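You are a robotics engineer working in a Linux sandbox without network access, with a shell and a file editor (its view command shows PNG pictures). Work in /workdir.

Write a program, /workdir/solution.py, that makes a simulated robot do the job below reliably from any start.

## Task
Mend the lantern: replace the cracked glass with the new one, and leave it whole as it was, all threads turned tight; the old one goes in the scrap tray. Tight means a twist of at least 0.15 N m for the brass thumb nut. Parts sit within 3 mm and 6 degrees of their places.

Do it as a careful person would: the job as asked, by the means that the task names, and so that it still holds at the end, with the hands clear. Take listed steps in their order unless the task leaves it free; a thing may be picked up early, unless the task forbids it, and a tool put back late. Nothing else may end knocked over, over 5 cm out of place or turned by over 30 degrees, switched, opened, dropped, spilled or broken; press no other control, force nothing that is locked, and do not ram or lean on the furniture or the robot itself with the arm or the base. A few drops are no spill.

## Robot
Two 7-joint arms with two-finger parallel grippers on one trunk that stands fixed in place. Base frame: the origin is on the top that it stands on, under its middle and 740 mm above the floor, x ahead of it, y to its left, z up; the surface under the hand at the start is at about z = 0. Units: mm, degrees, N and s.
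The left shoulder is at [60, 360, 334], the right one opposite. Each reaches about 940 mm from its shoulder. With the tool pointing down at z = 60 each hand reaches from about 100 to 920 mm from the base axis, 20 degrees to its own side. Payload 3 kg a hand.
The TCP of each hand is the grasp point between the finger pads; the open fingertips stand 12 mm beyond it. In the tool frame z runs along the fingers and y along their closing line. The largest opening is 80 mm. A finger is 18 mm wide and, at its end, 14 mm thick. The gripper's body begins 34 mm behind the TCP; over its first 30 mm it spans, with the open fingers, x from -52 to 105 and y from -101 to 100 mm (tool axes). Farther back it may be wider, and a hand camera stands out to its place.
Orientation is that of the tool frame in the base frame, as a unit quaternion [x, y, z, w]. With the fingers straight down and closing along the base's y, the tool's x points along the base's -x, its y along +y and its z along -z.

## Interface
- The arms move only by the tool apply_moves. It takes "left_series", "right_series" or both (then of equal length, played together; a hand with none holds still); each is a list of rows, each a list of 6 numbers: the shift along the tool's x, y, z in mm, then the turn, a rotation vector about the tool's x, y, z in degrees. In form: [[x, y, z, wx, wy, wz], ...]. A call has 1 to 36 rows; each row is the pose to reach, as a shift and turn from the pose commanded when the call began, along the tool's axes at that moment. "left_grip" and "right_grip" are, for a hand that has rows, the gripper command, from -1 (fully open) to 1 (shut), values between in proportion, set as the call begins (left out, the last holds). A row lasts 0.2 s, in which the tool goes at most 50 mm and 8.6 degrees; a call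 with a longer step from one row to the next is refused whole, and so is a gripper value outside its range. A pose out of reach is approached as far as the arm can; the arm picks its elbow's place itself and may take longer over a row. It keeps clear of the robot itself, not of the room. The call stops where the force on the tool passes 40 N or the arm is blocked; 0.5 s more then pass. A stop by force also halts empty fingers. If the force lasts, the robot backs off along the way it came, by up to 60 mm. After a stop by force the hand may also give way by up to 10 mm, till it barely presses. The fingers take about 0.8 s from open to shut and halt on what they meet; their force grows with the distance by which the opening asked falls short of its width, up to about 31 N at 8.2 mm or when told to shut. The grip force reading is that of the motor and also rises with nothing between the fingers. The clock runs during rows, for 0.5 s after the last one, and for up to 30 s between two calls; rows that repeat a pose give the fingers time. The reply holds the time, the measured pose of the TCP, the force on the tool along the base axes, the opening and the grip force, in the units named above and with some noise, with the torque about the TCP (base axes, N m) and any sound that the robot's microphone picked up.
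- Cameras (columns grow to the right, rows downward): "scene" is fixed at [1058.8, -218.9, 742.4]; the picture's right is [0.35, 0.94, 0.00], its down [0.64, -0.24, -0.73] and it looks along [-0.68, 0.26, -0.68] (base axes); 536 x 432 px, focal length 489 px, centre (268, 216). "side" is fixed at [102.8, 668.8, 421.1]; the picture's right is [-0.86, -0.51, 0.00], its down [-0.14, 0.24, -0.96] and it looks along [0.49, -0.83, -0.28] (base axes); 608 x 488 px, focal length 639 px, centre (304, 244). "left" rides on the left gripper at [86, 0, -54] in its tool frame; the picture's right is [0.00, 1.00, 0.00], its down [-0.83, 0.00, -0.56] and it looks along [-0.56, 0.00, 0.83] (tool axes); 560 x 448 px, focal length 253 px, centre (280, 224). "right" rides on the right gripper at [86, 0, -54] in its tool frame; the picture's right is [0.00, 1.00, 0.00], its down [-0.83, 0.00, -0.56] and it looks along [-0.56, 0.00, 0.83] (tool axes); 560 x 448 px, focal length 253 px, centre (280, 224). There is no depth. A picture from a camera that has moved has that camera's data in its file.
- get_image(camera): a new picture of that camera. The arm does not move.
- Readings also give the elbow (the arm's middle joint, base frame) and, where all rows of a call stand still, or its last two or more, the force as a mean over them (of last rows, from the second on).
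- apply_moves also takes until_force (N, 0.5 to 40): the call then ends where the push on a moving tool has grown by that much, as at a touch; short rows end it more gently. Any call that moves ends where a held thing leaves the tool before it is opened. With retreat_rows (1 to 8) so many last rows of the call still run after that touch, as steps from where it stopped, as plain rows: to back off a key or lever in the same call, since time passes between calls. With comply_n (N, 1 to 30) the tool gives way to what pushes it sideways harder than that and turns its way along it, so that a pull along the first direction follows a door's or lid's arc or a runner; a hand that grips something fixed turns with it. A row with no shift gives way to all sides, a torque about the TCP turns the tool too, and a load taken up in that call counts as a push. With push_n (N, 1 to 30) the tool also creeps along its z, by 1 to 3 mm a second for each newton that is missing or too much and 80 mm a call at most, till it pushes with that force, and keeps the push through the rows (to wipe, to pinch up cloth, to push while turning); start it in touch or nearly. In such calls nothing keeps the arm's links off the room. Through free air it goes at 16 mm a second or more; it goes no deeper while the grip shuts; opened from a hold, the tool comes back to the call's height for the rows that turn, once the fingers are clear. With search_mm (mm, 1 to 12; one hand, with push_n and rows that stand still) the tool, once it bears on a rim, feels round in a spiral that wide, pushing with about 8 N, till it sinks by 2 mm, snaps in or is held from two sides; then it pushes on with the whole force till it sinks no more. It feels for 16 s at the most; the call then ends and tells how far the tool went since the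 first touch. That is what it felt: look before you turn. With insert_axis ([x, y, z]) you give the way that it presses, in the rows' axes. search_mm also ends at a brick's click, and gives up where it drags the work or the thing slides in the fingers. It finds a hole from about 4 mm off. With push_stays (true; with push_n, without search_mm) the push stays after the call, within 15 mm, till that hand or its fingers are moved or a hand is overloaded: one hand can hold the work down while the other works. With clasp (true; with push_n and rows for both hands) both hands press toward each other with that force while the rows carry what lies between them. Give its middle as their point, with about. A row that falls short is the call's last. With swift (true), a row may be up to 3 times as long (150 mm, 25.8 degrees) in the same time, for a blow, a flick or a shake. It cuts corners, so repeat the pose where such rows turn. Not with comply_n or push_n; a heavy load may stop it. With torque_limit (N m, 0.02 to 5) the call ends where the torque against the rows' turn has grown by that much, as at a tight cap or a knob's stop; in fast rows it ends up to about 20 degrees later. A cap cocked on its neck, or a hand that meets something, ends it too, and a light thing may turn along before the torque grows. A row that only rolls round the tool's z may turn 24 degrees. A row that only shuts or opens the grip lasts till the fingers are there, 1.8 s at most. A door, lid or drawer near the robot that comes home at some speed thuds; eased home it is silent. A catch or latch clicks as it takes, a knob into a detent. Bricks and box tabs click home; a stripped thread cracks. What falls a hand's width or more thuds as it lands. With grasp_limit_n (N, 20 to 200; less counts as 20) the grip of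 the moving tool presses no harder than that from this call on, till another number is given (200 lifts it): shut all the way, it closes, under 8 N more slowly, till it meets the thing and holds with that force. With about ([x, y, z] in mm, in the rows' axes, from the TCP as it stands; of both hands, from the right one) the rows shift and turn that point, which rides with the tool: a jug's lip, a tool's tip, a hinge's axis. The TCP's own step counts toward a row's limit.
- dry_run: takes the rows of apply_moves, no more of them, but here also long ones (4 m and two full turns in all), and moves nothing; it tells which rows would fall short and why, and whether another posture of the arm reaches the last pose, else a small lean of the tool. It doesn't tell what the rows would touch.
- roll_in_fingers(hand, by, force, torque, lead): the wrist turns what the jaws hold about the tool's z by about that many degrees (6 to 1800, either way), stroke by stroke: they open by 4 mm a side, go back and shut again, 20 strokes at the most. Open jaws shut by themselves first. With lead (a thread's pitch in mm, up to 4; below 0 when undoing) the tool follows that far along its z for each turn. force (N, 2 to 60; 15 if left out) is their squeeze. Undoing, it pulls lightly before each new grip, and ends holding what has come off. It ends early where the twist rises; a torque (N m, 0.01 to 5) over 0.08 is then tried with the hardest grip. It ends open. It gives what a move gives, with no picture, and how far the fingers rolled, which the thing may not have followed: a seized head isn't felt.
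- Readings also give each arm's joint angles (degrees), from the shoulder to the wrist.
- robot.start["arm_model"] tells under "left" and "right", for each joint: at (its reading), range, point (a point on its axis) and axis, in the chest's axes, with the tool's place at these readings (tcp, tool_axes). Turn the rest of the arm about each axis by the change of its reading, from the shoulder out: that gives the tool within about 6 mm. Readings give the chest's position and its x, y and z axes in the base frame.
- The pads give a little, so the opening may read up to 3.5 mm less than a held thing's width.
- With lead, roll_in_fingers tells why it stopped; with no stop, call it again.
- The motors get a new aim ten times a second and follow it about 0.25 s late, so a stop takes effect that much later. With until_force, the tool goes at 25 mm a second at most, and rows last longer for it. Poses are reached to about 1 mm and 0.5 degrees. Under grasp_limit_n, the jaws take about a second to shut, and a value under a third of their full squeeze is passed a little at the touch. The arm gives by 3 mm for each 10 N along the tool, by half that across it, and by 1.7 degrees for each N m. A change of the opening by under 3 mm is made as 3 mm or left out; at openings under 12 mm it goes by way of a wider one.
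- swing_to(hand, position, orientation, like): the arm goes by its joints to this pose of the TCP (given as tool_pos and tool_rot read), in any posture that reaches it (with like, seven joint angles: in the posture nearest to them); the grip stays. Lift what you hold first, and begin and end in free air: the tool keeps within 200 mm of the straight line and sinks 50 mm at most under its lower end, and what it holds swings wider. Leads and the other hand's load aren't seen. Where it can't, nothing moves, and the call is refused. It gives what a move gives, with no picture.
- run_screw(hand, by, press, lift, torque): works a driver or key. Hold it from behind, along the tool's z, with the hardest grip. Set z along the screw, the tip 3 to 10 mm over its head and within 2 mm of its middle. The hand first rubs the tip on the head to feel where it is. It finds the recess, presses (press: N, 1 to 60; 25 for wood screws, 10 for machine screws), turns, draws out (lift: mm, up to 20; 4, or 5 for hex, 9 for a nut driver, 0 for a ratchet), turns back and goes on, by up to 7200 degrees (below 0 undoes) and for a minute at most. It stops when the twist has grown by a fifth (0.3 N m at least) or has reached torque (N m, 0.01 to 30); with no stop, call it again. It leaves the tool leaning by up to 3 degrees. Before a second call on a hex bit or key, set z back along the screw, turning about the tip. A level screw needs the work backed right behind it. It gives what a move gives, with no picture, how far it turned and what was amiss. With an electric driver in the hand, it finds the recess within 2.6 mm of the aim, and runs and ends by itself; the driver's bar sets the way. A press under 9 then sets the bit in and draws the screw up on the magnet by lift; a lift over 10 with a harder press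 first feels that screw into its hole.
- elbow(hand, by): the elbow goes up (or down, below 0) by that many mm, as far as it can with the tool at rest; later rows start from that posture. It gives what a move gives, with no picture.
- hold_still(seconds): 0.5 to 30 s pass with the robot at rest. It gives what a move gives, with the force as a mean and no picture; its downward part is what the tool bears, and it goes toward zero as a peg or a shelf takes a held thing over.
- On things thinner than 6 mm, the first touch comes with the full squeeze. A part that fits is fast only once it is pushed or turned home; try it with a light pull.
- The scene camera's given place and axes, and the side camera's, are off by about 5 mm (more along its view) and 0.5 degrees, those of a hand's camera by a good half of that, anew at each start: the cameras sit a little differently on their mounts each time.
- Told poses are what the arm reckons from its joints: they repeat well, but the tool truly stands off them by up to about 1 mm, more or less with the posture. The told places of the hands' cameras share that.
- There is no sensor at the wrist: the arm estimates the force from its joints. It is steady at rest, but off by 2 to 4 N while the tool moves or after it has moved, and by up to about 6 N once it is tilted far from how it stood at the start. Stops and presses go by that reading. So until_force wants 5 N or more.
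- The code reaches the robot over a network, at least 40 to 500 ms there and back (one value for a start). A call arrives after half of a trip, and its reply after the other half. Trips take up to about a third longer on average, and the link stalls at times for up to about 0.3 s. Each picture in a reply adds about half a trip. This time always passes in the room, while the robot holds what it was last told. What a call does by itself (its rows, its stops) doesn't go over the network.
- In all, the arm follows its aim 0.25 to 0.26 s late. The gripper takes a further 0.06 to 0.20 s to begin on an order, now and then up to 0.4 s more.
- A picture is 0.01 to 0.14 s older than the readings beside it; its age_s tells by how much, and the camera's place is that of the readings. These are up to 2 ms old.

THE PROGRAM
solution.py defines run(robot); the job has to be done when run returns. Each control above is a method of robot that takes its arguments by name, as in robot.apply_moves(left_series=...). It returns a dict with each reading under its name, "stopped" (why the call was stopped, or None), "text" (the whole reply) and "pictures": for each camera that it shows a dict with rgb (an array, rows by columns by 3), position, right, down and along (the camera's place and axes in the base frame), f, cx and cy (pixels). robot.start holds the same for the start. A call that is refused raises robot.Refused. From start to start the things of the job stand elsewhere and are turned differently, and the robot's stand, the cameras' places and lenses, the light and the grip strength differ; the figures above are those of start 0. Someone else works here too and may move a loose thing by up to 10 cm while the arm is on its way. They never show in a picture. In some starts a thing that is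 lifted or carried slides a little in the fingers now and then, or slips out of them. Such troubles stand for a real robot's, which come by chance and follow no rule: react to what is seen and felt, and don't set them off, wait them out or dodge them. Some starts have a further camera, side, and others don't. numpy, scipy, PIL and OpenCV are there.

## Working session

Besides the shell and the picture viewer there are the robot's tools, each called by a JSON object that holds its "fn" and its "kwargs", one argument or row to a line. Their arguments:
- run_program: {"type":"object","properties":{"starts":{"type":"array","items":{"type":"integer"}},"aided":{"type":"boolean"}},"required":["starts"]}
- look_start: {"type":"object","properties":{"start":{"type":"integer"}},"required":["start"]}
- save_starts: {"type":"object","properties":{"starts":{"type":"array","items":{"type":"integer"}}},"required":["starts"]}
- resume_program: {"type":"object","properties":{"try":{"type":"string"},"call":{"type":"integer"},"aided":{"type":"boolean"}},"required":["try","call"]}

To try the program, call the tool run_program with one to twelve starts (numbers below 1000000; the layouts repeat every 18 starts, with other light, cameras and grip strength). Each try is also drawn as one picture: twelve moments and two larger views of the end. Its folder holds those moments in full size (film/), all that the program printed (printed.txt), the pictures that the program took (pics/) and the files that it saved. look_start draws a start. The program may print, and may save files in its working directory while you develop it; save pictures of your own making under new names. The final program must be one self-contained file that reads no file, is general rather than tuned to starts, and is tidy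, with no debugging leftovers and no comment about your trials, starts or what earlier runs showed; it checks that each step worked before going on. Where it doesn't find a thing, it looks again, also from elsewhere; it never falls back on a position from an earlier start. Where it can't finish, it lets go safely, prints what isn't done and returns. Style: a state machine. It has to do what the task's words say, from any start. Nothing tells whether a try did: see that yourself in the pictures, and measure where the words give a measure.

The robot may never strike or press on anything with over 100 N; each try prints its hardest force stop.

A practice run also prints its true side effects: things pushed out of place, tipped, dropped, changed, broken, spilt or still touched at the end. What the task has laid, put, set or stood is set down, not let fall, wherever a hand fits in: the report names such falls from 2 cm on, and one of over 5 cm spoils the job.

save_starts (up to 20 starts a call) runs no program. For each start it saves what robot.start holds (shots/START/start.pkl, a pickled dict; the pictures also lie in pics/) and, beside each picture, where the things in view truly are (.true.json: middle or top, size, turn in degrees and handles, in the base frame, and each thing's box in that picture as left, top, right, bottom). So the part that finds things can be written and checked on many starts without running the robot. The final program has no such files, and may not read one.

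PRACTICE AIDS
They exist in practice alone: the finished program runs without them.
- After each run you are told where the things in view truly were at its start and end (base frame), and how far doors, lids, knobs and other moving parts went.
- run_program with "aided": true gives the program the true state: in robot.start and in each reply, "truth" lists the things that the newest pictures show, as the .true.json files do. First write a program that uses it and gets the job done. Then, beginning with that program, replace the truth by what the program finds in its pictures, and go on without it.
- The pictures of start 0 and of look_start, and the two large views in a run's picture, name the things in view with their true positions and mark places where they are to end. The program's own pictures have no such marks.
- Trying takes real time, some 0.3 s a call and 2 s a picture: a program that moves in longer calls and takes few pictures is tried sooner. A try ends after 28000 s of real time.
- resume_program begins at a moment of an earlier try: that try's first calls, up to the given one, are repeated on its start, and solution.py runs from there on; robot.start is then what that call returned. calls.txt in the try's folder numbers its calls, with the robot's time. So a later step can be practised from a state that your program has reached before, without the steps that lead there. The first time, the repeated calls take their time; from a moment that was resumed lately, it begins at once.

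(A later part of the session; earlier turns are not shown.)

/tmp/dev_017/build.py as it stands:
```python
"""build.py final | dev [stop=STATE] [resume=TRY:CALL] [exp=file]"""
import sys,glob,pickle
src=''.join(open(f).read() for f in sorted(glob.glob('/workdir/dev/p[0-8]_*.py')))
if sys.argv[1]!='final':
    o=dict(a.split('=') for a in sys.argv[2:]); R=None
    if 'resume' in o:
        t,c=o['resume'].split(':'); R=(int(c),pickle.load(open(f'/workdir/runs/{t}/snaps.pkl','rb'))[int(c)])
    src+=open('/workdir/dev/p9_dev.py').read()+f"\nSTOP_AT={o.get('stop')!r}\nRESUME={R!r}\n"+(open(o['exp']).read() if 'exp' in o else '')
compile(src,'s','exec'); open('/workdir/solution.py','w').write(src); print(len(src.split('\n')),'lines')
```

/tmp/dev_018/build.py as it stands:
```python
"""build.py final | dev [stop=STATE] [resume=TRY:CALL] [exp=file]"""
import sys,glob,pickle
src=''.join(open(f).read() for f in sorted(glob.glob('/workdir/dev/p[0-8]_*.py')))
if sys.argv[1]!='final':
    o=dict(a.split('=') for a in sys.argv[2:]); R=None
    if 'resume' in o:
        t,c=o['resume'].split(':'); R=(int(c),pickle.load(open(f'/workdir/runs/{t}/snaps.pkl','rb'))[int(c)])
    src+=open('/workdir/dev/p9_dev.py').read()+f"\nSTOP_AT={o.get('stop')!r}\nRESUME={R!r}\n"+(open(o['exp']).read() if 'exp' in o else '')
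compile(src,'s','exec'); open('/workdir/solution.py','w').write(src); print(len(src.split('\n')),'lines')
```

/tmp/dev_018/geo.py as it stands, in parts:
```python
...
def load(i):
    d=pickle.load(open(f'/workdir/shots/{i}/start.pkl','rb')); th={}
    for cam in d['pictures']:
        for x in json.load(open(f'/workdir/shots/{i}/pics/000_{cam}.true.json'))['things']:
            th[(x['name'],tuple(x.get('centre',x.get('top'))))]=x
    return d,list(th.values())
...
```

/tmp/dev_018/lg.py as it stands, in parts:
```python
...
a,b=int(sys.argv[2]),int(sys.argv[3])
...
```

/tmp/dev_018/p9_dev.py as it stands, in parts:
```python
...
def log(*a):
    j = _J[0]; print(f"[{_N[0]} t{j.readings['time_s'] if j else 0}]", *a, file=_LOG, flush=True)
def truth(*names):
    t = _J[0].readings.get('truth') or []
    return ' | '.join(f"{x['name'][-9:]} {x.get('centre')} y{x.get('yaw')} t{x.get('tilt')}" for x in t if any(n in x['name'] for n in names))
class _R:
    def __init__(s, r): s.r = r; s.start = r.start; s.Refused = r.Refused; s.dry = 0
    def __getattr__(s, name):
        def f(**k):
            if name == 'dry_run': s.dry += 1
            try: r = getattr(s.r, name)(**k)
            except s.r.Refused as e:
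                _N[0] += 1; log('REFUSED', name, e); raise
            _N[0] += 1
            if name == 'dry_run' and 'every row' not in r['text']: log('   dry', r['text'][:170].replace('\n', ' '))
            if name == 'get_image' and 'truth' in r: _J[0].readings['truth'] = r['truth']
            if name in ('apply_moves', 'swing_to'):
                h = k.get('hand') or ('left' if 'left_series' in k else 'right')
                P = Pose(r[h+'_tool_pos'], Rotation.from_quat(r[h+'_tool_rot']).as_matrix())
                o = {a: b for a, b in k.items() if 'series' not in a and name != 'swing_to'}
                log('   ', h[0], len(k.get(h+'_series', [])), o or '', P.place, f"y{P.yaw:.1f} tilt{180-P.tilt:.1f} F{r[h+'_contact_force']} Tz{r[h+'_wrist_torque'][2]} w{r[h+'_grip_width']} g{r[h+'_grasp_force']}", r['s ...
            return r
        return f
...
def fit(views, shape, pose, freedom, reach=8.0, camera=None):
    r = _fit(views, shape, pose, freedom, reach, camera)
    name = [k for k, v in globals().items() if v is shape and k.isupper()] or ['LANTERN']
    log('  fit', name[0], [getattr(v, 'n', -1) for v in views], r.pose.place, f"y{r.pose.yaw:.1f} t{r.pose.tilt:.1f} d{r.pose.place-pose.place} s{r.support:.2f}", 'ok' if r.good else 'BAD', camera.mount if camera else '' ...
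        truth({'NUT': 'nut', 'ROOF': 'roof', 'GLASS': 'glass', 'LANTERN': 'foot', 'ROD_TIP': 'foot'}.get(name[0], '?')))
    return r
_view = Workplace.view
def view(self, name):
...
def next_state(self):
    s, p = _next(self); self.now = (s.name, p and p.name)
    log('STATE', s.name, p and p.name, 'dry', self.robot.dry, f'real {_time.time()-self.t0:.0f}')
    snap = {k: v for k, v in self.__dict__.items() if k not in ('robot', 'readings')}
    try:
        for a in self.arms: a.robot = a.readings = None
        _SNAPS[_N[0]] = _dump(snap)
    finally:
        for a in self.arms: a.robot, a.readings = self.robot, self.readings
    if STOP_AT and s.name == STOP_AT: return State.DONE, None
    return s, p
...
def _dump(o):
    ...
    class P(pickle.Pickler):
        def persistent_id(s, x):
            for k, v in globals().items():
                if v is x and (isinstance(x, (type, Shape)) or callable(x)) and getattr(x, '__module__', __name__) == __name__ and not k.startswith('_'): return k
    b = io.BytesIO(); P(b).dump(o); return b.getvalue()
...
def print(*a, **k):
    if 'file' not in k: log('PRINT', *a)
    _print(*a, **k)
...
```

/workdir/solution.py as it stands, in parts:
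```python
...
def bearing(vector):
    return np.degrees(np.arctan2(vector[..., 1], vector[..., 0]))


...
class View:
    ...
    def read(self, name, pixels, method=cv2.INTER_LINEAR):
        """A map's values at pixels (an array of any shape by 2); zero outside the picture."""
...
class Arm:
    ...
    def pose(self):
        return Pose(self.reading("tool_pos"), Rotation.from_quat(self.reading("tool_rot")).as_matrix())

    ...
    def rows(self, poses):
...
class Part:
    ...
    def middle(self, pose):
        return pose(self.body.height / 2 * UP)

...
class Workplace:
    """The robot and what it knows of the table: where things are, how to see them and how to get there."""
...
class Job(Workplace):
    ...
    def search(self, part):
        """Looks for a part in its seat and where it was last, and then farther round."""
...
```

```bash
cd /workdir; sed -n 1,300p dev/p5*.py
```

```text
# ---------------------------------------------------------------------------------- the job

class State(Enum):
    """The states of the job; each value names the method that does the state's work."""
    SURVEY = "survey"
    LOOK_AGAIN = "look_again"
    SEARCH = "search"
    UNSCREW = "unscrew"
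    PICK_UP = "pick_up"
    PUT_ASIDE = "put_aside"
    SCRAP = "scrap"
    SEAT_GLASS = "seat_glass"
    SEAT_ROOF = "seat_roof"
    SET_NUT = "set_nut"
    TIGHTEN = "tighten"
    INSPECT = "inspect"
    DONE = "done"


class Job(Workplace):
    """The state machine.  Each state checks its own work; the next follows from where the parts are."""
    MAX_TROUBLES, MAX_VISITS = 7, 20
    STROKE, STROKE_OPENING, SEATING_TWIST, TIGHT_TWIST, LAST_TURN = 35, 32.0, 0.25, 0.2, 10.0
    STROKE_HEIGHT = 151.5  # any lower, and the back of the hand rubs on the chimney's ring

    def __init__(self, robot):
        super().__init__(robot)
        self.surveyed = self.in_doubt = self.inspected = False
        self.troubles, self.visits = Counter(), Counter()

    def next_state(self):
        """The state that is due, and the part that it works on."""
        if not self.surveyed:
            return State.SURVEY, None
        due = self.part_due()
        for arm in self.arms:
            part = arm.load
            if part and self.in_doubt:
                return State.PUT_ASIDE, part
            if part is self.old and self.serves(arm, self.tray.place):
                return State.SCRAP, part
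            if part and part is due and self.goes_in(part) and arm is self.main and not part.askew:
                return {self.new: State.SEAT_GLASS, self.roof: State.SEAT_ROOF}.get(part, State.SET_NUT), part
            if part:
                return State.PUT_ASIDE, part
        if self.in_doubt:
            return State.LOOK_AGAIN, None
        for where, state in ((Where.LOST, State.SEARCH), (Where.ASTRAY, State.PICK_UP)):
            for part in self.parts:
                if part.where is where:
                    return state, part
        if due is None:
            return (State.DONE if self.inspected else State.INSPECT), None
        if due in self.nuts and due.where is Where.LANTERN:
            return (State.TIGHTEN if self.goes_in(due) else State.UNSCREW), due
        return State.PICK_UP, due

    def goes_in(self, part):
        """Whether a part's way is into the lantern, and not out of it."""
        return part is self.new or (part is not self.old and self.new.where is Where.LANTERN)

    def parts_left(self):
        """The parts that are not yet where they belong."""
        return ([self.old] * (self.old.where is not Where.TRAY)
                + [part for part in (self.new, self.roof) if part.where is not Where.LANTERN]
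                + [nut for nut in self.nuts if not nut.tight])

    def part_due(self):
        in_the_way = [part for part in self.nuts + [self.roof] if part.where is Where.LANTERN and not self.goes_in(part)]
        return next(iter(in_the_way + self.parts_left()), None)

    def run(self):
        step = self.next_state()
        while step[0] is not State.DONE:
            if self.troubles[step] >= self.MAX_TROUBLES or self.visits[step] >= self.MAX_VISITS:
                return self.give_up()
            self.visits[step] += 1
            try:
                getattr(self, step[0].value)(step[1])
            except Trouble as trouble:
                print(f"{step[0].name}: {trouble}")
                self.troubles[step] += 1
                self.in_doubt = self.in_doubt or isinstance(trouble, OutOfSight)
                self.recover()
            step = self.next_state()
        print("The lantern is mended, and the cracked glass is in the tray.")

    def holder(self, part):
        return next(arm for arm in self.arms if arm.load is part)

    # ------------------------------------------------------------------ looking the job over

    def survey(self, _):
        fixed = [self.view(name) for name in self.fixed]
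        pose, score = find_lantern(fixed + [self.view(arm.side) for arm in self.arms])
        centre = pose.place if score > 0.35 else WORK_CENTRE
        self.main = self.arms_for(centre)[0]
        arm, other = self.main, self.other(self.main)
        self.park(other, other.parkings(centre)[-1])
        views = self.overview(arm, centre)
        pose, score = find_lantern(views) if views else (None, 0.0)
        if score < 0.35:
            raise Trouble("the lantern is not in sight")
        arm.camera.wood = np.median([view.wood for view in views], axis=0)
        self.lantern = Pose.upright(pose.place, find_rod_line(views, pose.place))
        self.table = TableMap(views + fixed, pose.place)
        leaflet, score = find_leaflet(views + fixed, pose)
        self.leaflet = leaflet if score > 0.2 else None
        self.lantern = self.calibrate(arm, self.lantern_shape(), self.lantern, STANDING_TURNED, 240.0, views)
        if not self.lantern:
            raise Trouble("the lantern could not be measured")
        if not self.find_tray(views + fixed, pose.place, 450.0):
            raise Trouble("the tray is not in sight")
        self.new.pose = self.find_standing(self.new, views, pose.place, 450.0)
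        self.new.where = Where.TABLE if self.new.pose else Where.LOST
        self.surveyed = True

    def look_again(self, _):
        """Looks for the lantern and the tray from higher up, and from another side each time."""
        visit = self.visits[State.LOOK_AGAIN, None]
        views = self.overview(self.main, self.lantern.place + 50 * (visit > 1) * heading(130.0 * visit))
        if not views or not self.refit_lantern(views, 250.0):
            raise Trouble("the lantern is not in sight")
        if self.old.where is not Where.TRAY and not self.find_tray(views + [self.view("scene")], self.tray.place, 250.0):
            raise Trouble("the tray is not in sight")
        self.in_doubt = False

    def search(self, part):
        """Looks for a part in its seat and where it was last, and then farther round."""
        last = part.pose.place if part.pose else self.lantern.place
        if length((last - self.lantern(part.seat))[:2]) < 40 and part.pose:
            pose = self.examine(self.main, part, self.seat_of(part))
            if pose:
                return self.note(part, pose)
        ruled_out = []
        round_about = last + 260 * heading(np.arange(0.0, 360.0, 72.0) + 25 * self.troubles[State.SEARCH, part])
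        for place in [last] + list(round_about[self.table.edge_distance(round_about) > 0]):
            for guess, _ in self.guesses(part, self.overview(self.arms_for(place)[0], place), place, 280.0, False, ruled_out):
                pose = self.examine(self.arms_for(guess.place)[0], part, guess)
                if pose:
                    return self.note(part, pose)
                ruled_out.append(part.middle(guess))
        raise Trouble(f"the {part.name} is not in sight")

    # ------------------------------------------------------------------ picking up

    def between_rods(self, arm):
        """Yaws at which the fingers go down beside the glass and clear of the rods."""
        yaws = [self.lantern.yaw + end + swing for swing in (22, -22, 10, -10, 0) for end in (0, 180)]
        return sorted(yaws, key=lambda yaw: abs(arm.roll(Pose.downward(self.lantern.place, yaw)) + 45) > 140)

    def grasps(self, arm, part):
        """Poses of the hand in which it can take a part, in groups: the best group first."""
        pose = self.pose_of(part)
        axis = pose.axes[:, 2]
        if pose.tilt > 100:
            slope = unit(UP - axis[2] * axis)
            return [[Pose(part.middle(pose) + (ROOF_R - 12) * unit(slope + aside * np.cross(axis, slope)),
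                          np.c_[np.cross(slope, side * axis), side * axis, -slope])
                     for aside in (0.0, -0.4, 0.4) for side in (1, -1)]]

        def hand(end, yaw, lean):
            place = part.middle(end) + (part.grip - NUT_H / 2) * UP if part in self.nuts else end(part.grip * UP)
            return Pose.downward(place, yaw, lean)
        if pose.tilt > (40 if part in self.nuts else 8):
            ends = [pose] + [part.flipped(pose)] * (pose.tilt > 70)
            return [[hand(end, bearing(end.axes[:, 2]) + 90 - 90 * side, side * portion * end.tilt)
                     for end in ends for side in (1, -1)]
                    for portion in ((0, 0.22, 0.4) if part in self.nuts else (0.5, 0.3, 0.7, 0.15, 0.9))]
        if part is self.roof:
            best = sorted(pose.yaw + np.array([90.0, -90.0]), key=lambda yaw: abs(arm.roll(hand(pose, yaw, 0)) + 45))
        else:
            best = self.between_rods(arm) if part.where is Where.LANTERN else []
        others = [] if part.where is Where.LANTERN else self.yaws_at(arm, pose.place)
        return [[hand(pose, yaw, 0) for yaw in best]] + [[hand(pose, yaw, lean) for yaw in others] for lean in (0, -20, 35, -32)]

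    def go_for(self, arm, part):
        """Takes the open hand before a part; gives the pose at which it will grip, in the part's frame."""
        blocks = self.blocks([part, "lantern"] if part.where is Where.LANTERN else [part])
        choices = []
        for group in self.grasps(arm, part):
            tips = [lowered(pose, fingers(part.opening)) for pose in group]
            lifts = [np.clip(max(lift_needed(tip, blocks, 4.5), 2.5 - tip[:, 2].min()), 0, 5) for tip in tips]
            poses = [pose.raised(lift) for pose, lift in zip(group, lifts) if off_table(pose.raised(lift), part.opening)]
            choices += self.clear_choices(arm, poses, part.opening, 75.0, blocks)[:8] if len(choices) < 8 else []
        return self.pose_of(part).inverse() * self.go(arm, choices, part.opening)[1]

    def pick_up(self, part):
        goal = self.tray if part is self.old else self.lantern
        arms = self.arms_for(self.pose_of(part).place, goal.place)
        change = self.troubles[State.PICK_UP, part] % 3 == 2 and self.serves(arms[1], self.pose_of(part).place)
        arm, standing = self.main if part.where is Where.LANTERN else arms[int(change)], part.where is not Where.ASTRAY
        if not arm.camera.calibrated and part.where is Where.TABLE:
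            self.calibrate(arm, part.shape, part.pose, (2, 2, 0, 0, 0, 0), part.height + 110)
        for _ in range(3):
            grasp = self.go_for(arm, part)
            if not standing or self.measure(arm, part) < 6.0:
                break
        else:
            raise Trouble(f"the {part.name} does not stay put")
        pose = self.pose_of(part) * grasp
        arm.settle(pose.backed(length(arm.aim.place - pose.place)))
        if arm.feel_to(pose, 5.0, 7.0):
            arm.move(pose.backed(75.0), 10.0)
            raise Trouble(f"the hand met something on its way to the {part.name}")
        if standing and self.measure(arm, part) > 4.0:
            raise Trouble(f"the {part.name} has moved")
        arm.settle(self.pose_of(part) * grasp)
        arm.grip(0.0)
        self.take(arm, part, self.pose_of(part))

    def take(self, arm, part, pose):
        """Lifts a part that lies between the shut fingers at a pose, till it is clear of what is round it."""
        tool, was = arm.pose, part.where
        part.span = ROOF_T if pose.tilt > 100 else part.width
        if not part.fits(arm.opening):
            raise Trouble(f"the fingers missed the {part.name}")
        if part is not self.roof:
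            axis = max(pose.axes[:, 2], -pose.axes[:, 2], key=lambda way: way @ tool.axes @ (0.2, 0, -1))
            across = tool.axes[:, 1] - (tool.axes[:, 1] @ axis) * axis
            pose = Pose(part.middle(pose), np.c_[np.cross(unit(across), axis), unit(across), axis]).backed(part.height / 2)
        part.held, part.where, part.askew, arm.load = tool.inverse() * pose, Where.HAND, was is Where.ASTRAY, part
        rise = max(lift_needed(lowered(pose, part.discs), self.blocks(), 0.0) + 11.0, 16.0)
        if arm.feel(rise, 5.0, 12.0):
            arm.feel_to(tool, 3.0, 6.0)
            self.let_go(arm, was)
            raise Trouble(f"the {part.name} sticks")
        self.measure_load(arm, self.view(arm.side))

    # ------------------------------------------------------------------ setting down

    def let_go(self, arm, where):
        """Opens the hand and draws it clear of the part."""
        part, arm.load = arm.load, None
        pose, opening = arm.pose * part.held, min(part.opening, part.span + 20)
        part.pose = Pose.upright(at_height(pose.place, TRAY_FLOOR * (where is Where.TRAY)), pose.yaw)
        part.where, part.span = where, part.width
        arm.grip(opening)
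        arm.move(arm.aim.backed(part.height - part.grip + 60), 12.0)

    @staticmethod
    def holding_at(arm, place, yaw):
        """The pose of a hand with the given yaw in which its load stands at a place.

        The load is as nearly upright as the hand can hold it without touching the table.
        """
        part = arm.load
        righting = (180.0 - part.held.tilt) * unit(np.cross(part.held.axes[:, 2], -UP))
        for portion in np.linspace(1, 0, 31):
            pose = Pose.downward(np.zeros(3), yaw).turned(portion * righting)
            carried = pose * part.held
            pose = pose.shifted(place - at_height(carried.place, lowered(carried, part.discs)[:, 2].min()))
            if off_table(pose, part.span + 20):
                break
        return pose

    @staticmethod
    def underside(arm):
        """The height of the load's lowest point."""
        carried = arm.pose * arm.load.held
        return carried.place[2] - arm.load.radius * np.sin(np.radians(max(carried.tilt - 1.5, 0.0)))

    def lower(self, arm, z, slack=5.0):
        """Lowers the load till it bears on something, and gives how far over the height z that is."""
        gap = self.underside(arm) - z
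        touched = gap > slack + 4 and arm.feel(slack + 3 - gap, 3.0, 7.0)
        if not touched and not arm.feel(z - slack - self.underside(arm), 1.2, 6.0):
            return -slack
        return self.underside(arm) - z

    def set_down(self, arm, place, where):
        """Stands the load at the place that it hangs over, lets go, and sees that it stands."""
        part = arm.load
        self.measure_load(arm, self.view(arm.side))
        arm.move(self.holding_at(arm, place, arm.aim.yaw).raised(max(self.underside(arm) - place[2], 15.0)))
        if self.lower(arm, place[2], 7.0) > 4.0:
            self.measure_load(arm, self.view(arm.side))
            self.lower(arm, place[2], 7.0)
        self.let_go(arm, where)
        self.measure(arm, part)

    def put_aside(self, part):
        arm = self.holder(part)
        arms = self.arms if arm is not self.main or (part is self.old and not self.serves(arm, self.tray.place)) else [arm]
        blocks = self.blocks() + [post(self.tray.place, 55.0, TRAY_FLOOR + GLASS_H)]
        for_roof = self.free_spots(self.roof, arms, blocks)[:1] if self.roof.where is Where.LANTERN else []
        choices = []
        for place in self.free_spots(part, arms, blocks + [post(spot, ROOF_R + 10, 5.0) for spot in for_roof]):
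            facing = self.holding_at(arm, place, 0.0).shifted(-place)
            poses = [Pose.upright(place, yaw) * facing for yaw in self.yaws_at(arm, place)]
            clear = [pose for pose in poses if arm.spans(pose) and lift_needed(
                np.r_[arm.discs(pose, part.opening), arm.discs(pose.backed(80), part.opening)], blocks, 20.0) < 0]
            choices += [[pose.raised(25.0), pose] for pose in clear[:9:4] if len(clear) > 2]
            if len(choices) > 20:
                break
        self.set_down(arm, at_height((self.go(arm, choices)[1] * part.held).place, 0), Where.TABLE)

    def scrap(self, part):
```

```bash
cd /workdir; sed -n 301,560p dev/p5*.py
```

```text
        arm = self.holder(part)
        for _ in range(3):
            place = at_height(self.tray.place, TRAY_FLOOR)
            poses = [self.holding_at(arm, place, yaw) for yaw in self.yaws_at(arm, place)]
            self.go(arm, self.clear_choices(arm, poses, arm.WIDE, TRAY_H + 15, self.blocks()))
            if not self.find_tray([self.view(arm.side)], place, 130.0):
                raise OutOfSight("the tray is not where it was")
            if length(self.tray.place[:2] - place[:2]) < 15:
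                return self.set_down(arm, at_height(self.tray.place, TRAY_FLOOR), Where.TRAY)
        raise Trouble("the tray does not stay put")

    # ------------------------------------------------------------------ fitting parts into the lantern

    def check_load(self, arm, view):
        self.measure_load(arm, view)
        if arm.load.askew:
            raise Trouble(f"the {arm.load.name} has slid in the fingers")

    def seat(self, arm, yaw, over, tolerance):
        """Lowers the load onto its seat from a height over it; where it catches on a rim, feels for the way in."""
        part = arm.load
        place = self.lantern(part.seat)
        arm.settle(self.holding_at(arm, place + over * UP, yaw))
        if self.lower(arm, place[2]) > tolerance:
            arm.play([arm.aim] * 2, push_n=6.0, search_mm=3.5)
        self.measure_load(arm, self.view(arm.side))
        carried = arm.pose * part.held
        if abs(self.underside(arm) - place[2]) > tolerance or length(carried.place - place) > 5.0 or carried.tilt > 5.0:
            part.askew = True
            arm.feel(place[2] + over - self.underside(arm), 4.0, 12.0)
            raise Trouble(f"the {part.name} does not go into its place")
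        self.let_go(arm, Where.LANTERN)

    def seat_glass(self, part):
        arm, over = self.main, CANDLE_TOP + 18 - FOOT_H
        poses = [self.holding_at(arm, self.lantern(part.seat), yaw) for yaw in self.between_rods(arm)]
        yaw = self.go(arm, [[pose.raised(over), pose] for pose in poses])[0].yaw
        view = self.view(arm.side)
        self.check_load(arm, view)
        if self.measure_lantern(view) > 6.0:
            raise Trouble("the lantern has moved")
        self.seat(arm, yaw, over, 3.0)

    def seat_roof(self, part):
        arm, over = self.main, ROD_TOP + 8 - COLLAR_TOP
        poses = [self.seat_of(part).turned(end * UP) * part.held.inverse() for end in (0, 180)]
        pose = self.go(arm, [[pose.raised(over + 15), pose] for pose in poses])[0]
        end = 180.0 * (abs(wrap((pose * part.held).yaw - self.lantern.yaw)) > 90)
        if self.try_go(arm, [[pose.shifted(back * heading(pose.yaw) + 10 * UP)] for back in (84, 72)]):
            if self.measure_lantern(self.view(arm.side)) > 6.0:
                raise Trouble("the lantern has moved")
            self.go(arm, [[pose]])
        self.check_load(arm, self.view(arm.side))
        self.seat(arm, (self.seat_of(part).turned(end * UP) * part.held.inverse()).yaw, over, 2.5)

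    # ------------------------------------------------------------------ the nuts

    def over_rod(self, nut, yaw, rise=0.0):
        return Pose.downward(at_height(self.lantern(nut.seat), self.STROKE_HEIGHT + rise), yaw)

    def go_over_rod(self, nut, rise, opening=None):
        """Takes the hand over a nut's rod, and gives the least and greatest yaw that it can roll to there.

        The camera stays on the outside: so the hand's body passes beside the chimney's ring.
        """
        arm, middle = self.main, float(bearing(self.lantern.place - self.lantern(nut.seat)))
        yaws = [yaw for yaw in middle + np.arange(-self.STROKE, self.STROKE + 1, 5) if arm.spans(self.over_rod(nut, yaw))]
        ranges = [(low, high) for low in yaws[::2] for high in yaws[::-2] if high - low >= 25]
        ranges.sort(key=lambda ends: ends[0] - ends[1])
        choices = [[self.over_rod(nut, *stop) for stop in ((low, rise), (low, 0), ((low + high) / 2, 0), (high, 0), (high, rise))]
                   for low, high in ranges]
        return ranges[choices.index(self.go(arm, choices, opening))]

    def roll_and_view(self, yaw):
        arm = self.main
        arm.play(arm.rolled(yaw) + arm.rolled(yaw)[-1:])
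        return self.view(arm.side)

    def centre_on(self, nut, yaw):
        """Measures a nut on its rod while the open hand rolls to a yaw."""
        first = self.view(self.main.side)
        if abs(self.turn_about(nut, first)) > 8.0:
            raise Trouble("the lantern has turned")
        result = fit([first, self.roll_and_view(yaw)], NUT, self.pose_of(nut), UPRIGHT, 6.0)
        if not result.good:
            raise Trouble("the nut is not on its rod")
        nut.seat[2] = np.clip(result.pose.place[2], NUT_SEAT, THREAD_TOP)
        shift = at_height(result.pose.place - self.lantern(nut.seat), 0)
        self.lantern = self.lantern.shifted(shift)
        if length(shift) > 5.0:
            raise Trouble("the lantern has moved")

    def reach_round(self, nut, tighten):
        """Brings the open fingers down round a nut; gives the yaws at which strokes begin and end."""
        arm = self.main
        low, high = self.go_over_rod(nut, 60.0, self.STROKE_OPENING + 6)
        if self.measure_lantern(self.view(arm.side)) > 5.0:
            low, high = self.go_over_rod(nut, 60.0)
        begin, end = (high, low) if tighten else (low, high)
        arm.settle(self.over_rod(nut, end, 25.0))
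        self.centre_on(nut, begin)
        arm.settle(self.over_rod(nut, begin, 14.0))
        if arm.feel(-14.0, 3.0, 7.0):
            raise Trouble("the hand met something on its way down to the nut")
        return begin, end

    def pinch(self, nut, poses=()):
        """Shuts the fingers on a nut, and goes on through the poses."""
        arm = self.main
        arm.play([arm.aim] + list(poses), 0.0)
        if not nut.fits(arm.opening):
            raise Trouble("the fingers missed the nut")

    def roll_back(self, begin):
        arm = self.main
        arm.play([arm.aim] + arm.rolled(begin), self.STROKE_OPENING)

    def regrip(self, nut, begin):
        """Opens, rolls back, and centres the hand on the nut again."""
        arm = self.main
        arm.grip(self.STROKE_OPENING)
        self.centre_on(nut, begin)
        arm.settle(self.over_rod(nut, begin))

    def comes_off(self):
        """Pulls lightly at the nut in the fingers: they rise only with a nut that is free."""
        arm, start = self.main, self.main.aim
        height = arm.pose.place[2]
        arm.move(start.raised(2.5))
        if arm.pose.place[2] - height > 1.4:
            return True
        arm.move(start)
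        return False

    def loosen(self, nut, begin, end):
        """The first strokes, made slowly: quick ones would take the whole lantern along."""
        arm = self.main
        for _ in range(int(60 / abs(end - begin)) + 1):
            self.pinch(nut)
            arm.play(arm.rolled(end, 3.5))
            along = self.turn_about(nut, self.view(arm.side))
            if along > 8.0:
                arm.play(arm.rolled(end - along, 3.5))
                self.turn_about(nut, self.view(arm.side))
                raise Trouble("the lantern turns along with the nut")
            self.roll_back(begin)

    def unscrew(self, nut):
        arm = self.main
        begin, end = self.reach_round(nut, tighten=False)
        self.loosen(nut, begin, end)
        for _ in range(16):
            self.pinch(nut, arm.rolled(end))
            for _ in range(int(270 / abs(end - begin))):
                self.roll_back(begin)
                self.pinch(nut, arm.rolled(end))
            grip = arm.pose
            if nut.seat[2] > THREAD_TOP - 2.0 and self.comes_off():
                return self.take(arm, nut, self.seat_of(nut).shifted(arm.pose.place - grip.place))
            self.regrip(nut, begin)
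        raise Trouble("the nut does not come off")

    def set_nut(self, nut):
        arm = self.main
        nut.seat[2] = THREAD_TOP
        low, high = self.go_over_rod(nut, 60.0)
        if self.measure_lantern(self.view(arm.side)) > 5.0:
            low, high = self.go_over_rod(nut, 60.0)
        arm.settle(self.holding_at(arm, at_height(self.lantern(nut.seat), ROD_TOP + 20), low))
        views = [self.view(arm.side), self.roll_and_view(high)]
        self.check_load(arm, views[1])
        tip = fit(views, ROD_TIP, Pose.upright(at_height(self.lantern(nut.seat), 0)), STANDING, 4.0)
        if not tip.good:
            raise Trouble("the rod's tip is not to be seen")
        self.lantern = self.lantern.shifted(at_height(tip.pose.place - self.lantern(nut.seat), 0))
        self.seat(arm, high, ROD_TOP + 3 - THREAD_TOP, 2.0)

    def screw_in(self, nut, end):
        """One stroke inward.  Where the twist rises, gives the nut a last turn, lets go, and tells the twist it bore.

        The hand backs off a little after a stop, which eases the nut: so the last turn is made without a limit.
        """
        arm = self.main
        self.pinch(nut)
        if not arm.play(arm.rolled(end, 8.0), torque_limit=self.SEATING_TWIST):
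            return None
        if wrap(arm.aim.yaw - end) < self.LAST_TURN:
            return 0.0
        arm.play(arm.rolled(arm.aim.yaw - self.LAST_TURN, 2.5))
        twist = arm.reading("wrist_torque")[2]
        arm.grip(self.STROKE_OPENING)
        return twist - arm.reading("wrist_torque")[2]

    def tighten(self, nut):
        arm = self.main
        begin, end = self.reach_round(nut, tighten=True)
        for _ in range(int(1500 / abs(end - begin))):
            twist = self.screw_in(nut, end)
            for _ in range(int(270 / abs(end - begin)) if nut.seat[2] > NUT_SEAT + 1.5 else 0):
                if twist is None:
                    self.roll_back(begin)
                    twist = self.screw_in(nut, end)
            self.regrip(nut, begin)
            if twist is not None and twist >= self.TIGHT_TWIST and nut.seat[2] < NUT_SEAT + 1.0:
                nut.seat[2], nut.tight = NUT_SEAT, True
                arm.move(arm.aim.raised(70.0), 12.0)
                return
        raise Trouble("the nut does not get tight")

    # ------------------------------------------------------------------ ending

    def inspect(self, _):
        """Takes the hand up and away, and sees that the lantern is whole."""
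        views = self.overview(self.main, self.lantern.place)
        if not views or not self.refit_lantern(views, 130.0):
            raise Trouble("the lantern does not look whole")
        self.inspected = True

    def recover(self):
        """Takes stock after a trouble, and lifts the hands out of it."""
        for part in self.parts:
            if part.where is Where.ASTRAY:
                part.lose(part.middle(part.pose))
        for arm in self.arms:
            if arm.parked:
                continue
            try:
                arm.aim = arm.pose
                if not arm.load and arm.opening < 70:
                    arm.grip(arm.opening + 10)
                rise = float(np.clip(self.lift_for(arm, arm.aim), 10.0, 150.0))
                arm.feel_to(arm.aim.raised(rise) if arm.load else arm.aim.backed(rise), 5.0, 15.0)
            except Trouble as trouble:
                print(f"RECOVER: {trouble}")

    def give_up(self):
        """Sets down what the hands hold, on a free spot or else where they are, and tells what is not done."""
        for arm in self.arms:
            try:
                if arm.load:
                    self.put_aside(arm.load)
            except Trouble:
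                self.recover()
            try:
                if arm.load:
                    self.lower(arm, 0.0)
                    self.let_go(arm, Where.ASTRAY)
                if not arm.parked:
                    arm.feel(100.0, 5.0, 15.0)
            except Trouble as trouble:
                print(f"GIVE UP: {trouble}")
        left = [f"the {part.name} is not {'tight' if part in self.nuts else 'in its place'}" for part in self.parts_left()]
        print("Not done: " + ("; ".join(left) or "the last look at the lantern") + ".")


def run(robot):
    Job(robot).run()
```

```bash
cd /workdir; cat > dev/lint.py <<'EOF'
"""crude lint of solution (final build): undefined globals, unused globals/methods, unknown attributes"""
import ast,builtins,symtable,glob,re
src=''.join(open(f).read() for f in sorted(glob.glob('/workdir/dev/p[0-8]_*.py')))
top=symtable.symtable(src,'s','exec'); G={s.get_name() for s in top.get_symbols() if s.is_assigned() or s.is_imported() or s.is_namespace()}
def walk(t):
    for s in t.get_symbols():
        if s.is_global() and s.is_referenced() and s.get_name() not in G and not hasattr(builtins,s.get_name()): print('UNDEFINED',s.get_name(),'in',t.get_name())
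        if t.get_type()=='function' and s.is_local() and not s.is_referenced() and not s.get_name().startswith(('_','.')) and s.get_name()!='self' and not any(s.get_name() in [x.get_name() for x in c.get_symbols()] for c in allc(t)): print('unused local',s.get_name(),'in',t.get_name())
    for c in t.get_children(): walk(c)
def allc(t):
    for c in t.get_children():
        yield c; yield from allc(c)
walk(top)
for g in G:
    if len(re.findall(r'\b'+g+r'\b',src))<2: print('unused global',g)
tree=ast.parse(src); defs=set(); used=set()
for n in ast.walk(tree):
    if isinstance(n,ast.ClassDef):
        for b in n.body:
            if isinstance(b,ast.FunctionDef): defs.add(b.name)
            if isinstance(b,ast.Assign):
                for t in ast.walk(b):
                    if isinstance(t,ast.Name) and isinstance(t.ctx,ast.Store): defs.add(t.id)
    if isinstance(n,ast.Attribute):
        (defs if isinstance(n.ctx,ast.Store) else used).add(n.attr)
own=set()
for n in ast.walk(tree):
    if isinstance(n,ast.Attribute) and isinstance(n.value,ast.Name) and n.value.id in('self','arm','part','nut','view','other','pose','State','Where','Pose'): own.add(n.attr)
print('unknown attrs',sorted(own-defs)); print('unused attrs',sorted(d for d in defs-used if not d.startswith('__') and f'"{d}"' not in src))
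print('long lines',[i+1 for i,l in enumerate(src.split('\n')) if len(l)>130])
EOF
python3 dev/lint.py
python3 - <<'EOF'
s=open('/workdir/dev/p9_dev.py').read()
s=s.replace("isinstance(x, (type, Shape))","isinstance(x, (type, Shape, Body))")
s=s.replace("'ROOF': 'roof',","'ROOF': 'roof', 'ROOF_RIM': 'roof',")
s=s.replace("""            try: r = getattr(s.r, name)(**k)
""","""            try: r = s.dropping(k) if name == 'apply_moves' and DROP else None; r = r or getattr(s.r, name)(**k)
""")
s=s.replace("""    def __getattr__(s, name):
""","""    def dropping(s, k):
        j = _J[0]; h = 'left' if 'left_series' in k else 'right'; arm = [a for a in j.arms if a.side == h][0]; rows = k[h+'_series']
        if not arm.load or len(k) > 1 or len(rows) < 5 or s.drops >= MAXDROPS or not re.search(DROPWHAT, arm.load.name): return None
        if s.rng.random() > DROP: return None
        n = int(s.rng.integers(1, len(rows))); s.drops += 1
        s.r.apply_moves(**{h+'_series': rows[:n]}); s.r.apply_moves(**{h+'_series': [[0.0]*6]*3, h+'_grip': 1 - (arm.load.span + 9) / 40})
        s.r.apply_moves(**{h+'_series': [[0.0]*6]*3 + [[0, 0, -25.0, 0, 0, 0]]})
        r = s.r.apply_moves(**{h+'_series': [[0.0]*6], h+'_grip': 1.0}); _N[0] += 3
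        log('PRINT INJECTED DROP', arm.load.name, r[h+'_tool_pos']); r['stopped'] = 'the held thing left the tool'; return r
    def __getattr__(s, name):
""")
s=s.replace("s.dry = 0\n","s.dry = s.drops = 0; s.rng = np.random.default_rng(int(r.start['pictures']['scene']['rgb'].sum()) if 'scene' in r.start.get('pictures', {}) else 1)\n",1)
s=s.replace("_view = Workplace.view","""_guesses = Workplace.guesses
def guesses(self, part, views, *a, **k):
    r = _guesses(self, part, views, *a, **k)
    log('  guesses', part.name, [v.n for v in views], [f"{part.middle(p)} t{p.tilt:.0f} s{v:.2f}" for p, v in r], truth(part.name.split()[-1])); return r
Workplace.guesses = guesses
_note = Workplace.note
def note(self, part, pose):
    _note(self, part, pose); log('PRINT noted', part.name, part.where.name, part.middle(part.pose), f'tilt {part.pose.tilt:.0f} axis {bearing(part.pose.axes[:, 2]):.0f}', truth(part.name.split()[-1]))
Workplace.note = note
_view = Workplace.view""")
s=s.replace("f'real {_time.time()-self.t0:.0f}')","f'real {_time.time()-self.t0:.0f} cpu {_time.process_time():.0f}')")
open('/workdir/dev/p9_dev.py','w').write(s)
s=open('/workdir/dev/build.py').read()
s=s.replace("RESUME={R!r}\\n\"","RESUME={R!r}\\nDROP={o.get('drop',0)}\\nMAXDROPS={o.get('maxdrops',2)}\\nDROPWHAT={o.get('what','.')!r}\\n\"")
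open('/workdir/dev/build.py','w').write(s)
EOF
python3 dev/build.py dev; tail -6 solution.py; cat dev/sh.py dev/lg.py
```

```text
unused local ball in open_area
unused local gap in open_area
unused local slack in open_area
unused local side in genexpr
unused local moved in misses
unused local mount in misses
unused local axes in rate
unused local opening in fingers
unused local forearm in discs
unused local sideways in discs
unused local opening in route
unused local z in route
unused local blocks in plan
unused local opening in plan
unused local distance in parkings
unused local pose in clouds
unused local corners in blocks
unused local arm in lambda
unused local toward in park
unused local opening in clear_choices
unused local blocks in clear_choices
unused local yaws in look_round
unused local place in refit_lantern
unused local slope in grasps
unused local ends in grasps
unused local others in grasps
unused local portion in grasps
unused local facing in put_aside
unused local part in seat_glass
unused local rise in go_over_rod
unused global PITCH
unknown attrs ['support']
unused attrs ['onto_plane', 'places']
long lines [677, 706, 1058]
2003 lines

STOP_AT=None
RESUME=None
DROP=0
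MAXDROPS=2
DROPWHAT='.'
"""sh.py RUN [pattern] : condensed log"""
import sys,re,glob
for d in sorted(glob.glob(f'/workdir/runs/{sys.argv[1]}*'),key=lambda d:int(d.split('start')[-1])):
    L=open(d+'/dev.txt').read().split('\n'); print('==',d.split('/')[-1])
    out=[]
    for l in L:
        m=re.match(r'\[(\d+) t([\d.]+)\] (STATE|PRINT|REFUSED) (.*)',l)
        if m and m[3]=='STATE': out.append(f"{m[4].split(' dry')[0].replace(' None','').lower()}@{m[1]}")
        elif m: out.append(f"\n   !!{m[1]} {m[4][:110]}\n  ")
        elif 'Error' in l: out.append('\n   '+l[:200])
    print('  ',' '.join(out),L[-2][:14])
"""lg.py RUN from to [grep]"""
import sys,re
a,b=int(sys.argv[2]),int(sys.argv[3])
for l in open(f'/workdir/runs/{sys.argv[1]}/dev.txt'):
    m=re.match(r'\[(\d+) ',l)
    if m and a<=int(m[1])<=b and (len(sys.argv)<5 or re.search(sys.argv[4],l)):
        l=re.sub(r'\s+',' ',l); l=re.sub(r"\{'(right|left)_grip': ([-\d.]{1,4})\d*\}",r'G\2',l); l=re.sub(r' t\d+\.\d\]',']',l,count=1)
        print(l.replace('; the commanded pose is now the measured one','')[:230])
```

{"fn": "run_program", "kwargs": {
  "starts": [0,1,2,3,4,5,7,8,11,13],
  "aided": true
}}

```text
start 0: the program ran to its end; ended at 1280 s after 932 calls; force stops 0; side effects: none; picture: runs/019_start0/film.png
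truly, at the start (base frame, mm): glass middle [233.0, 79.0, 55.0], turned 7.0 degrees; lantern roof middle [389.0, -35.0, 161.0], turned 135.0 degrees; brass thumb nut middle [428.0, -74.0, 137.0], turned 135.0 degrees; brass thumb nut middle [350.0, 3.0, 137.0], turned 135.0 degrees; cracked glass middle [389.0, -35.0, 73.0], turned 135.0 degrees; lantern scrap top [620.0, -150.0, 4.0], turned 154.0 degrees; leaflet middle [225.0, -255.0, 133.0], turned 126.0 degrees; scrap tray middle [620.0, -150.0, 18.0], turned 154.0 degrees; lantern foot middle [389.0, -35.0, 71.0], turned 135.0 degrees
truly, at the end (base frame, mm): glass middle [389.0, -35.0, 73.0], turned 115.0 degrees; lantern roof middle [390.0, -36.0, 161.0], turned 139.0 degrees; brass thumb nut middle [431.0, -72.0, 137.0], turned -88.0 degrees; brass thumb nut middle [347.0, 0.0, 137.0], turned -177.0 degrees; cracked glass middle [618.0, -144.0, 59.0], turned 28.0 degrees; lantern scrap top [620.0, -150.0, 4.0], turned 154.0 degrees; leaflet middle [225.0, -255.0, 133.0], turned 126.0 degrees; lantern foot middle [389.0, -36.0, 71.0], turned 139.0 degrees
SEAT_ROOF: the lantern is not where it was
The lantern is mended, and the cracked glass is in the tray.

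start 1: the program ran to its end; ended at 1300 s after 866 calls; force stops 0; side effects: none; picture: runs/019_start1/film.png
truly, at the start (base frame, mm): glass middle [400.0, 156.0, 55.0], turned -89.0 degrees; lantern roof middle [460.0, -35.0, 161.0], turned 135.0 degrees; brass thumb nut middle [499.0, -74.0, 137.0], turned 135.0 degrees; brass thumb nut middle [421.0, 4.0, 137.0], turned 135.0 degrees; cracked glass middle [460.0, -35.0, 73.0], turned 135.0 degrees; lantern scrap top [539.0, -205.0, 4.0], turned 38.0 degrees; scrap tray middle [539.0, -205.0, 18.0], turned 38.0 degrees
truly, at the end (base frame, mm): glass middle [463.0, -32.0, 73.0], turned 10.0 degrees; lantern roof middle [464.0, -33.0, 161.0], turned 135.0 degrees; brass thumb nut middle [502.0, -72.0, 137.0], turned -170.0 degrees; brass thumb nut middle [424.0, 6.0, 137.0], turned -12.0 degrees; cracked glass middle [542.0, -206.0, 59.0], turned 26.0 degrees; lantern scrap top [539.0, -205.0, 4.0], turned 38.0 degrees; scrap tray middle [539.0, -205.0, 18.0], turned 38.0 degrees
The lantern is mended, and the cracked glass is in the tray.

start 2: the program ran to its end; ended at 1308 s after 984 calls; force stops 0; side effects: none; picture: runs/019_start2/film.png
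truly, at the start (base frame, mm): glass middle [354.0, 132.0, 55.0], turned 0.0 degrees; lantern roof middle [460.0, -35.0, 161.0], turned 135.0 degrees; brass thumb nut middle [498.0, -74.0, 137.0], turned 135.0 degrees; brass thumb nut middle [421.0, 3.0, 137.0], turned 135.0 degrees; cracked glass middle [460.0, -35.0, 73.0], turned 135.0 degrees; lantern scrap top [639.0, -162.0, 4.0], turned 156.0 degrees; scrap tray middle [639.0, -162.0, 18.0], turned 156.0 degrees; lantern foot middle [460.0, -35.0, 71.0], turned 135.0 degrees
truly, at the end (base frame, mm): glass middle [463.0, -34.0, 73.0], turned 67.0 degrees; lantern roof middle [463.0, -35.0, 161.0], turned 133.0 degrees; brass thumb nut middle [501.0, -74.0, 137.0], turned 85.0 degrees; brass thumb nut middle [425.0, 5.0, 137.0], turned 150.0 degrees; cracked glass middle [635.0, -163.0, 59.0], turned 87.0 degrees; lantern scrap top [639.0, -162.0, 4.0], turned 156.0 degrees; lantern foot middle [463.0, -34.0, 71.0], turned 134.0 degrees
SET_NUT: the nut left the fingers
PICK_UP: the right arm finds no way
SET_NUT: the nut left the fingers
PUT_ASIDE: the nut left the fingers
The lantern is mended, and the cracked glass is in the tray.

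start 3: the program ran to its end; ended at 1206 s after 811 calls; force stops 0; side effects: none; picture: runs/019_start3/film.png
truly, at the start (base frame, mm): glass middle [506.0, 138.0, 55.0], turned 4.0 degrees; lantern roof middle [495.0, -71.0, 161.0], turned 135.0 degrees; brass thumb nut middle [534.0, -110.0, 137.0], turned 135.0 degrees; brass thumb nut middle [456.0, -32.0, 137.0], turned 135.0 degrees; cracked glass middle [495.0, -71.0, 73.0], turned 135.0 degrees; lantern scrap top [712.0, -217.0, 4.0], turned 155.0 degrees; leaflet middle [279.0, -258.0, 133.0], turned 135.0 degrees; lantern foot middle [495.0, -71.0, 71.0], turned 135.0 degrees; scrap tray middle [712.0, -217.0, 18.0], turned 155.0 degrees
truly, at the end (base frame, mm): glass middle [487.0, -80.0, 73.0], turned 76.0 degrees; lantern roof middle [487.0, -80.0, 161.0], turned 128.0 degrees; brass thumb nut middle [521.0, -124.0, 137.0], turned -171.0 degrees; brass thumb nut middle [453.0, -37.0, 137.0], turned 27.0 degrees; cracked glass middle [717.0, -217.0, 59.0], turned 80.0 degrees; lantern scrap top [712.0, -217.0, 4.0], turned 155.0 degrees; leaflet middle [279.0, -258.0, 133.0], turned 135.0 degrees
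The lantern is mended, and the cracked glass is in the tray.

start 4: the program ran to its end; ended at 1112 s after 808 calls; force stops 0; side effects: none; picture: runs/019_start4/film.png
truly, at the start (base frame, mm): glass middle [306.0, 70.0, 55.0], turned 52.0 degrees; lantern roof middle [495.0, -71.0, 161.0], turned 135.0 degrees; brass thumb nut middle [534.0, -110.0, 137.0], turned 135.0 degrees; brass thumb nut middle [456.0, -32.0, 137.0], turned 135.0 degrees; cracked glass middle [495.0, -71.0, 73.0], turned 135.0 degrees; lantern scrap top [680.0, -188.0, 4.0], turned 132.0 degrees; leaflet middle [330.0, -237.0, 133.0], turned 128.0 degrees; scrap tray middle [680.0, -188.0, 18.0], turned 132.0 degrees; lantern foot middle [495.0, -71.0, 71.0], turned 135.0 degrees
truly, at the end (base frame, mm): glass middle [490.0, -77.0, 73.0], turned 121.0 degrees; lantern roof middle [491.0, -76.0, 161.0], turned 137.0 degrees; brass thumb nut middle [530.0, -114.0, 137.0], turned -79.0 degrees; brass thumb nut middle [450.0, -39.0, 137.0], turned -52.0 degrees; cracked glass middle [672.0, -187.0, 59.0], turned 83.0 degrees; lantern scrap top [680.0, -188.0, 4.0], turned 132.0 degrees; leaflet middle [330.0, -237.0, 133.0], turned 128.0 degrees
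The lantern is mended, and the cracked glass is in the tray.

start 5: the program ran to its end; ended at 1434 s after 910 calls; force stops 0; side effects: none; picture: runs/019_start5/film.png
truly, at the start (base frame, mm): glass middle [314.0, 68.0, 55.0], turned 97.0 degrees; lantern roof middle [389.0, -35.0, 161.0], turned 135.0 degrees; brass thumb nut middle [428.0, -74.0, 137.0], turned 135.0 degrees; brass thumb nut middle [350.0, 3.0, 137.0], turned 135.0 degrees; cracked glass middle [389.0, -35.0, 73.0], turned 135.0 degrees; lantern scrap top [508.0, -179.0, 4.0], turned 110.0 degrees; scrap tray middle [508.0, -179.0, 18.0], turned 110.0 degrees; leaflet middle [193.0, -219.0, 133.0], turned 135.0 degrees; lantern foot middle [389.0, -35.0, 71.0], turned 135.0 degrees
truly, at the end (base frame, mm): glass middle [390.0, -34.0, 73.0], turned -180.0 degrees; lantern roof middle [390.0, -34.0, 161.0], turned 135.0 degrees; brass thumb nut middle [430.0, -73.0, 137.0], turned -76.0 degrees; brass thumb nut middle [351.0, 4.0, 137.0], turned 172.0 degrees; cracked glass middle [508.0, -177.0, 59.0], turned 119.0 degrees; lantern scrap top [508.0, -179.0, 4.0], turned 110.0 degrees; scrap tray middle [508.0, -179.0, 18.0], turned 110.0 degrees
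The lantern is mended, and the cracked glass is in the tray.

start 7: the program ran to its end; ended at 306 s after 995 calls; force stops 0; side effects: none; picture: runs/019_start7/film.png
truly, at the start (base frame, mm): glass middle [23.0, 198.0, 55.0], turned -44.0 degrees; lantern roof middle [247.0, 318.0, 161.0], turned -135.0 degrees; brass thumb nut middle [286.0, 357.0, 137.0], turned -135.0 degrees; brass thumb nut middle [209.0, 279.0, 137.0], turned -135.0 degrees; cracked glass middle [247.0, 318.0, 73.0], turned -135.0 degrees; lantern scrap top [337.0, 510.0, 4.0], turned -150.0 degrees; leaflet middle [470.0, 137.0, 133.0], turned -149.0 degrees; scrap tray middle [337.0, 510.0, 18.0], turned -150.0 degrees; lantern foot middle [247.0, 318.0, 71.0], turned -135.0 degrees
truly, at the end (base frame, mm): glass middle [23.0, 198.0, 55.0], turned -44.0 degrees; lantern roof middle [249.0, 320.0, 161.0], turned -134.0 degrees; brass thumb nut middle [177.0, 17.0, 6.0], turned -78.0 degrees; brass thumb nut middle [211.0, 280.0, 137.0], turned -133.0 degrees; cracked glass middle [249.0, 320.0, 73.0], turned -134.0 degrees; lantern scrap top [337.0, 510.0, 4.0], turned -150.0 degrees; leaflet middle [470.0, 137.0, 133.0], turned -149.0 degrees; lantern foot middle [249.0, 320.0, 71.0], turned -134.0 degrees; scrap tray middle [337.0, 510.0, 18.0], turned -150.0 degrees
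PUT_ASIDE: the right arm finds no way
PUT_ASIDE: the right arm finds no way
PUT_ASIDE: the right arm finds no way
PUT_ASIDE: the right arm finds no way
PUT_ASIDE: the right arm finds no way
PUT_ASIDE: the right arm finds no way
PUT_ASIDE: the right arm finds no way
Not done: the cracked glass is not in its place; the new glass is not in its place; the nut is not tight; the nut is not tight.

start 8: the program ran to its end; ended at 1398 s after 901 calls; force stops 0; side effects: none; picture: runs/019_start8/film.png
truly, at the start (base frame, mm): glass middle [344.0, 71.0, 55.0], turned 122.0 degrees; lantern roof middle [460.0, -35.0, 161.0], turned 135.0 degrees; brass thumb nut middle [498.0, -74.0, 137.0], turned 135.0 degrees; brass thumb nut middle [421.0, 3.0, 137.0], turned 135.0 degrees; cracked glass middle [460.0, -35.0, 73.0], turned 135.0 degrees; lantern scrap top [659.0, -127.0, 4.0], turned 142.0 degrees; leaflet middle [279.0, -276.0, 133.0], turned 135.0 degrees; scrap tray middle [659.0, -127.0, 18.0], turned 142.0 degrees
truly, at the end (base frame, mm): glass middle [456.0, -35.0, 73.0], turned -174.0 degrees; lantern roof middle [457.0, -34.0, 161.0], turned 130.0 degrees; brass thumb nut middle [490.0, -77.0, 137.0], turned -114.0 degrees; brass thumb nut middle [420.0, 8.0, 137.0], turned 129.0 degrees; cracked glass middle [661.0, -133.0, 59.0], turned 90.0 degrees; lantern scrap top [659.0, -127.0, 4.0], turned 142.0 degrees; lantern foot middle [455.0, -35.0, 71.0], turned 130.0 degrees
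The lantern is mended, and the cracked glass is in the tray.

start 11: the program ran to its end; ended at 1308 s after 916 calls; force stops 0; side effects: none; picture: runs/019_start11/film.png
truly, at the start (base frame, mm): glass middle [106.0, 143.0, 55.0], turned 78.0 degrees; lantern roof middle [389.0, 35.0, 161.0], turned 135.0 degrees; brass thumb nut middle [428.0, -4.0, 137.0], turned 135.0 degrees; brass thumb nut middle [350.0, 74.0, 137.0], turned 135.0 degrees; cracked glass middle [389.0, 35.0, 73.0], turned 135.0 degrees; lantern scrap top [526.0, -98.0, 4.0], turned 106.0 degrees; scrap tray middle [526.0, -98.0, 18.0], turned 106.0 degrees; lantern foot middle [389.0, 35.0, 71.0], turned 135.0 degrees; leaflet middle [261.0, -190.0, 133.0], turned 131.0 degrees
truly, at the end (base frame, mm): glass middle [389.0, 41.0, 73.0], turned 147.0 degrees; lantern roof middle [390.0, 41.0, 161.0], turned 131.0 degrees; brass thumb nut middle [425.0, -1.0, 137.0], turned -131.0 degrees; brass thumb nut middle [352.0, 82.0, 137.0], turned -169.0 degrees; cracked glass middle [532.0, -103.0, 59.0], turned 37.0 degrees; lantern scrap top [526.0, -98.0, 4.0], turned 106.0 degrees; leaflet middle [261.0, -190.0, 133.0], turned 131.0 degrees; scrap tray middle [526.0, -98.0, 18.0], turned 106.0 degrees
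The lantern is mended, and the cracked glass is in the tray.

start 13: the program ran to its end; ended at 1558 s after 887 calls; force stops 0; side effects: none; picture: runs/019_start13/film.png
truly, at the start (base frame, mm): glass middle [343.0, 17.0, 55.0], turned -150.0 degrees; lantern roof middle [460.0, -106.0, 161.0], turned 135.0 degrees; brass thumb nut middle [498.0, -145.0, 137.0], turned 135.0 degrees; brass thumb nut middle [421.0, -67.0, 137.0], turned 135.0 degrees; cracked glass middle [460.0, -106.0, 73.0], turned 135.0 degrees; lantern scrap top [611.0, -290.0, 4.0], turned 106.0 degrees; leaflet middle [323.0, -333.0, 133.0], turned 133.0 degrees; lantern foot middle [460.0, -106.0, 71.0], turned 135.0 degrees; scrap tray middle [611.0, -290.0, 18.0], turned 106.0 degrees
truly, at the end (base frame, mm): glass middle [460.0, -99.0, 73.0], turned -86.0 degrees; lantern roof middle [460.0, -99.0, 161.0], turned 125.0 degrees; brass thumb nut middle [491.0, -144.0, 137.0], turned 165.0 degrees; brass thumb nut middle [428.0, -54.0, 137.0], turned 121.0 degrees; cracked glass middle [610.0, -297.0, 59.0], turned 77.0 degrees; lantern scrap top [611.0, -290.0, 4.0], turned 106.0 degrees; leaflet middle [323.0, -333.0, 133.0], turned 133.0 degrees
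PICK_UP: the nut left the fingers
The lantern is mended, and the cracked glass is in the tray.
```

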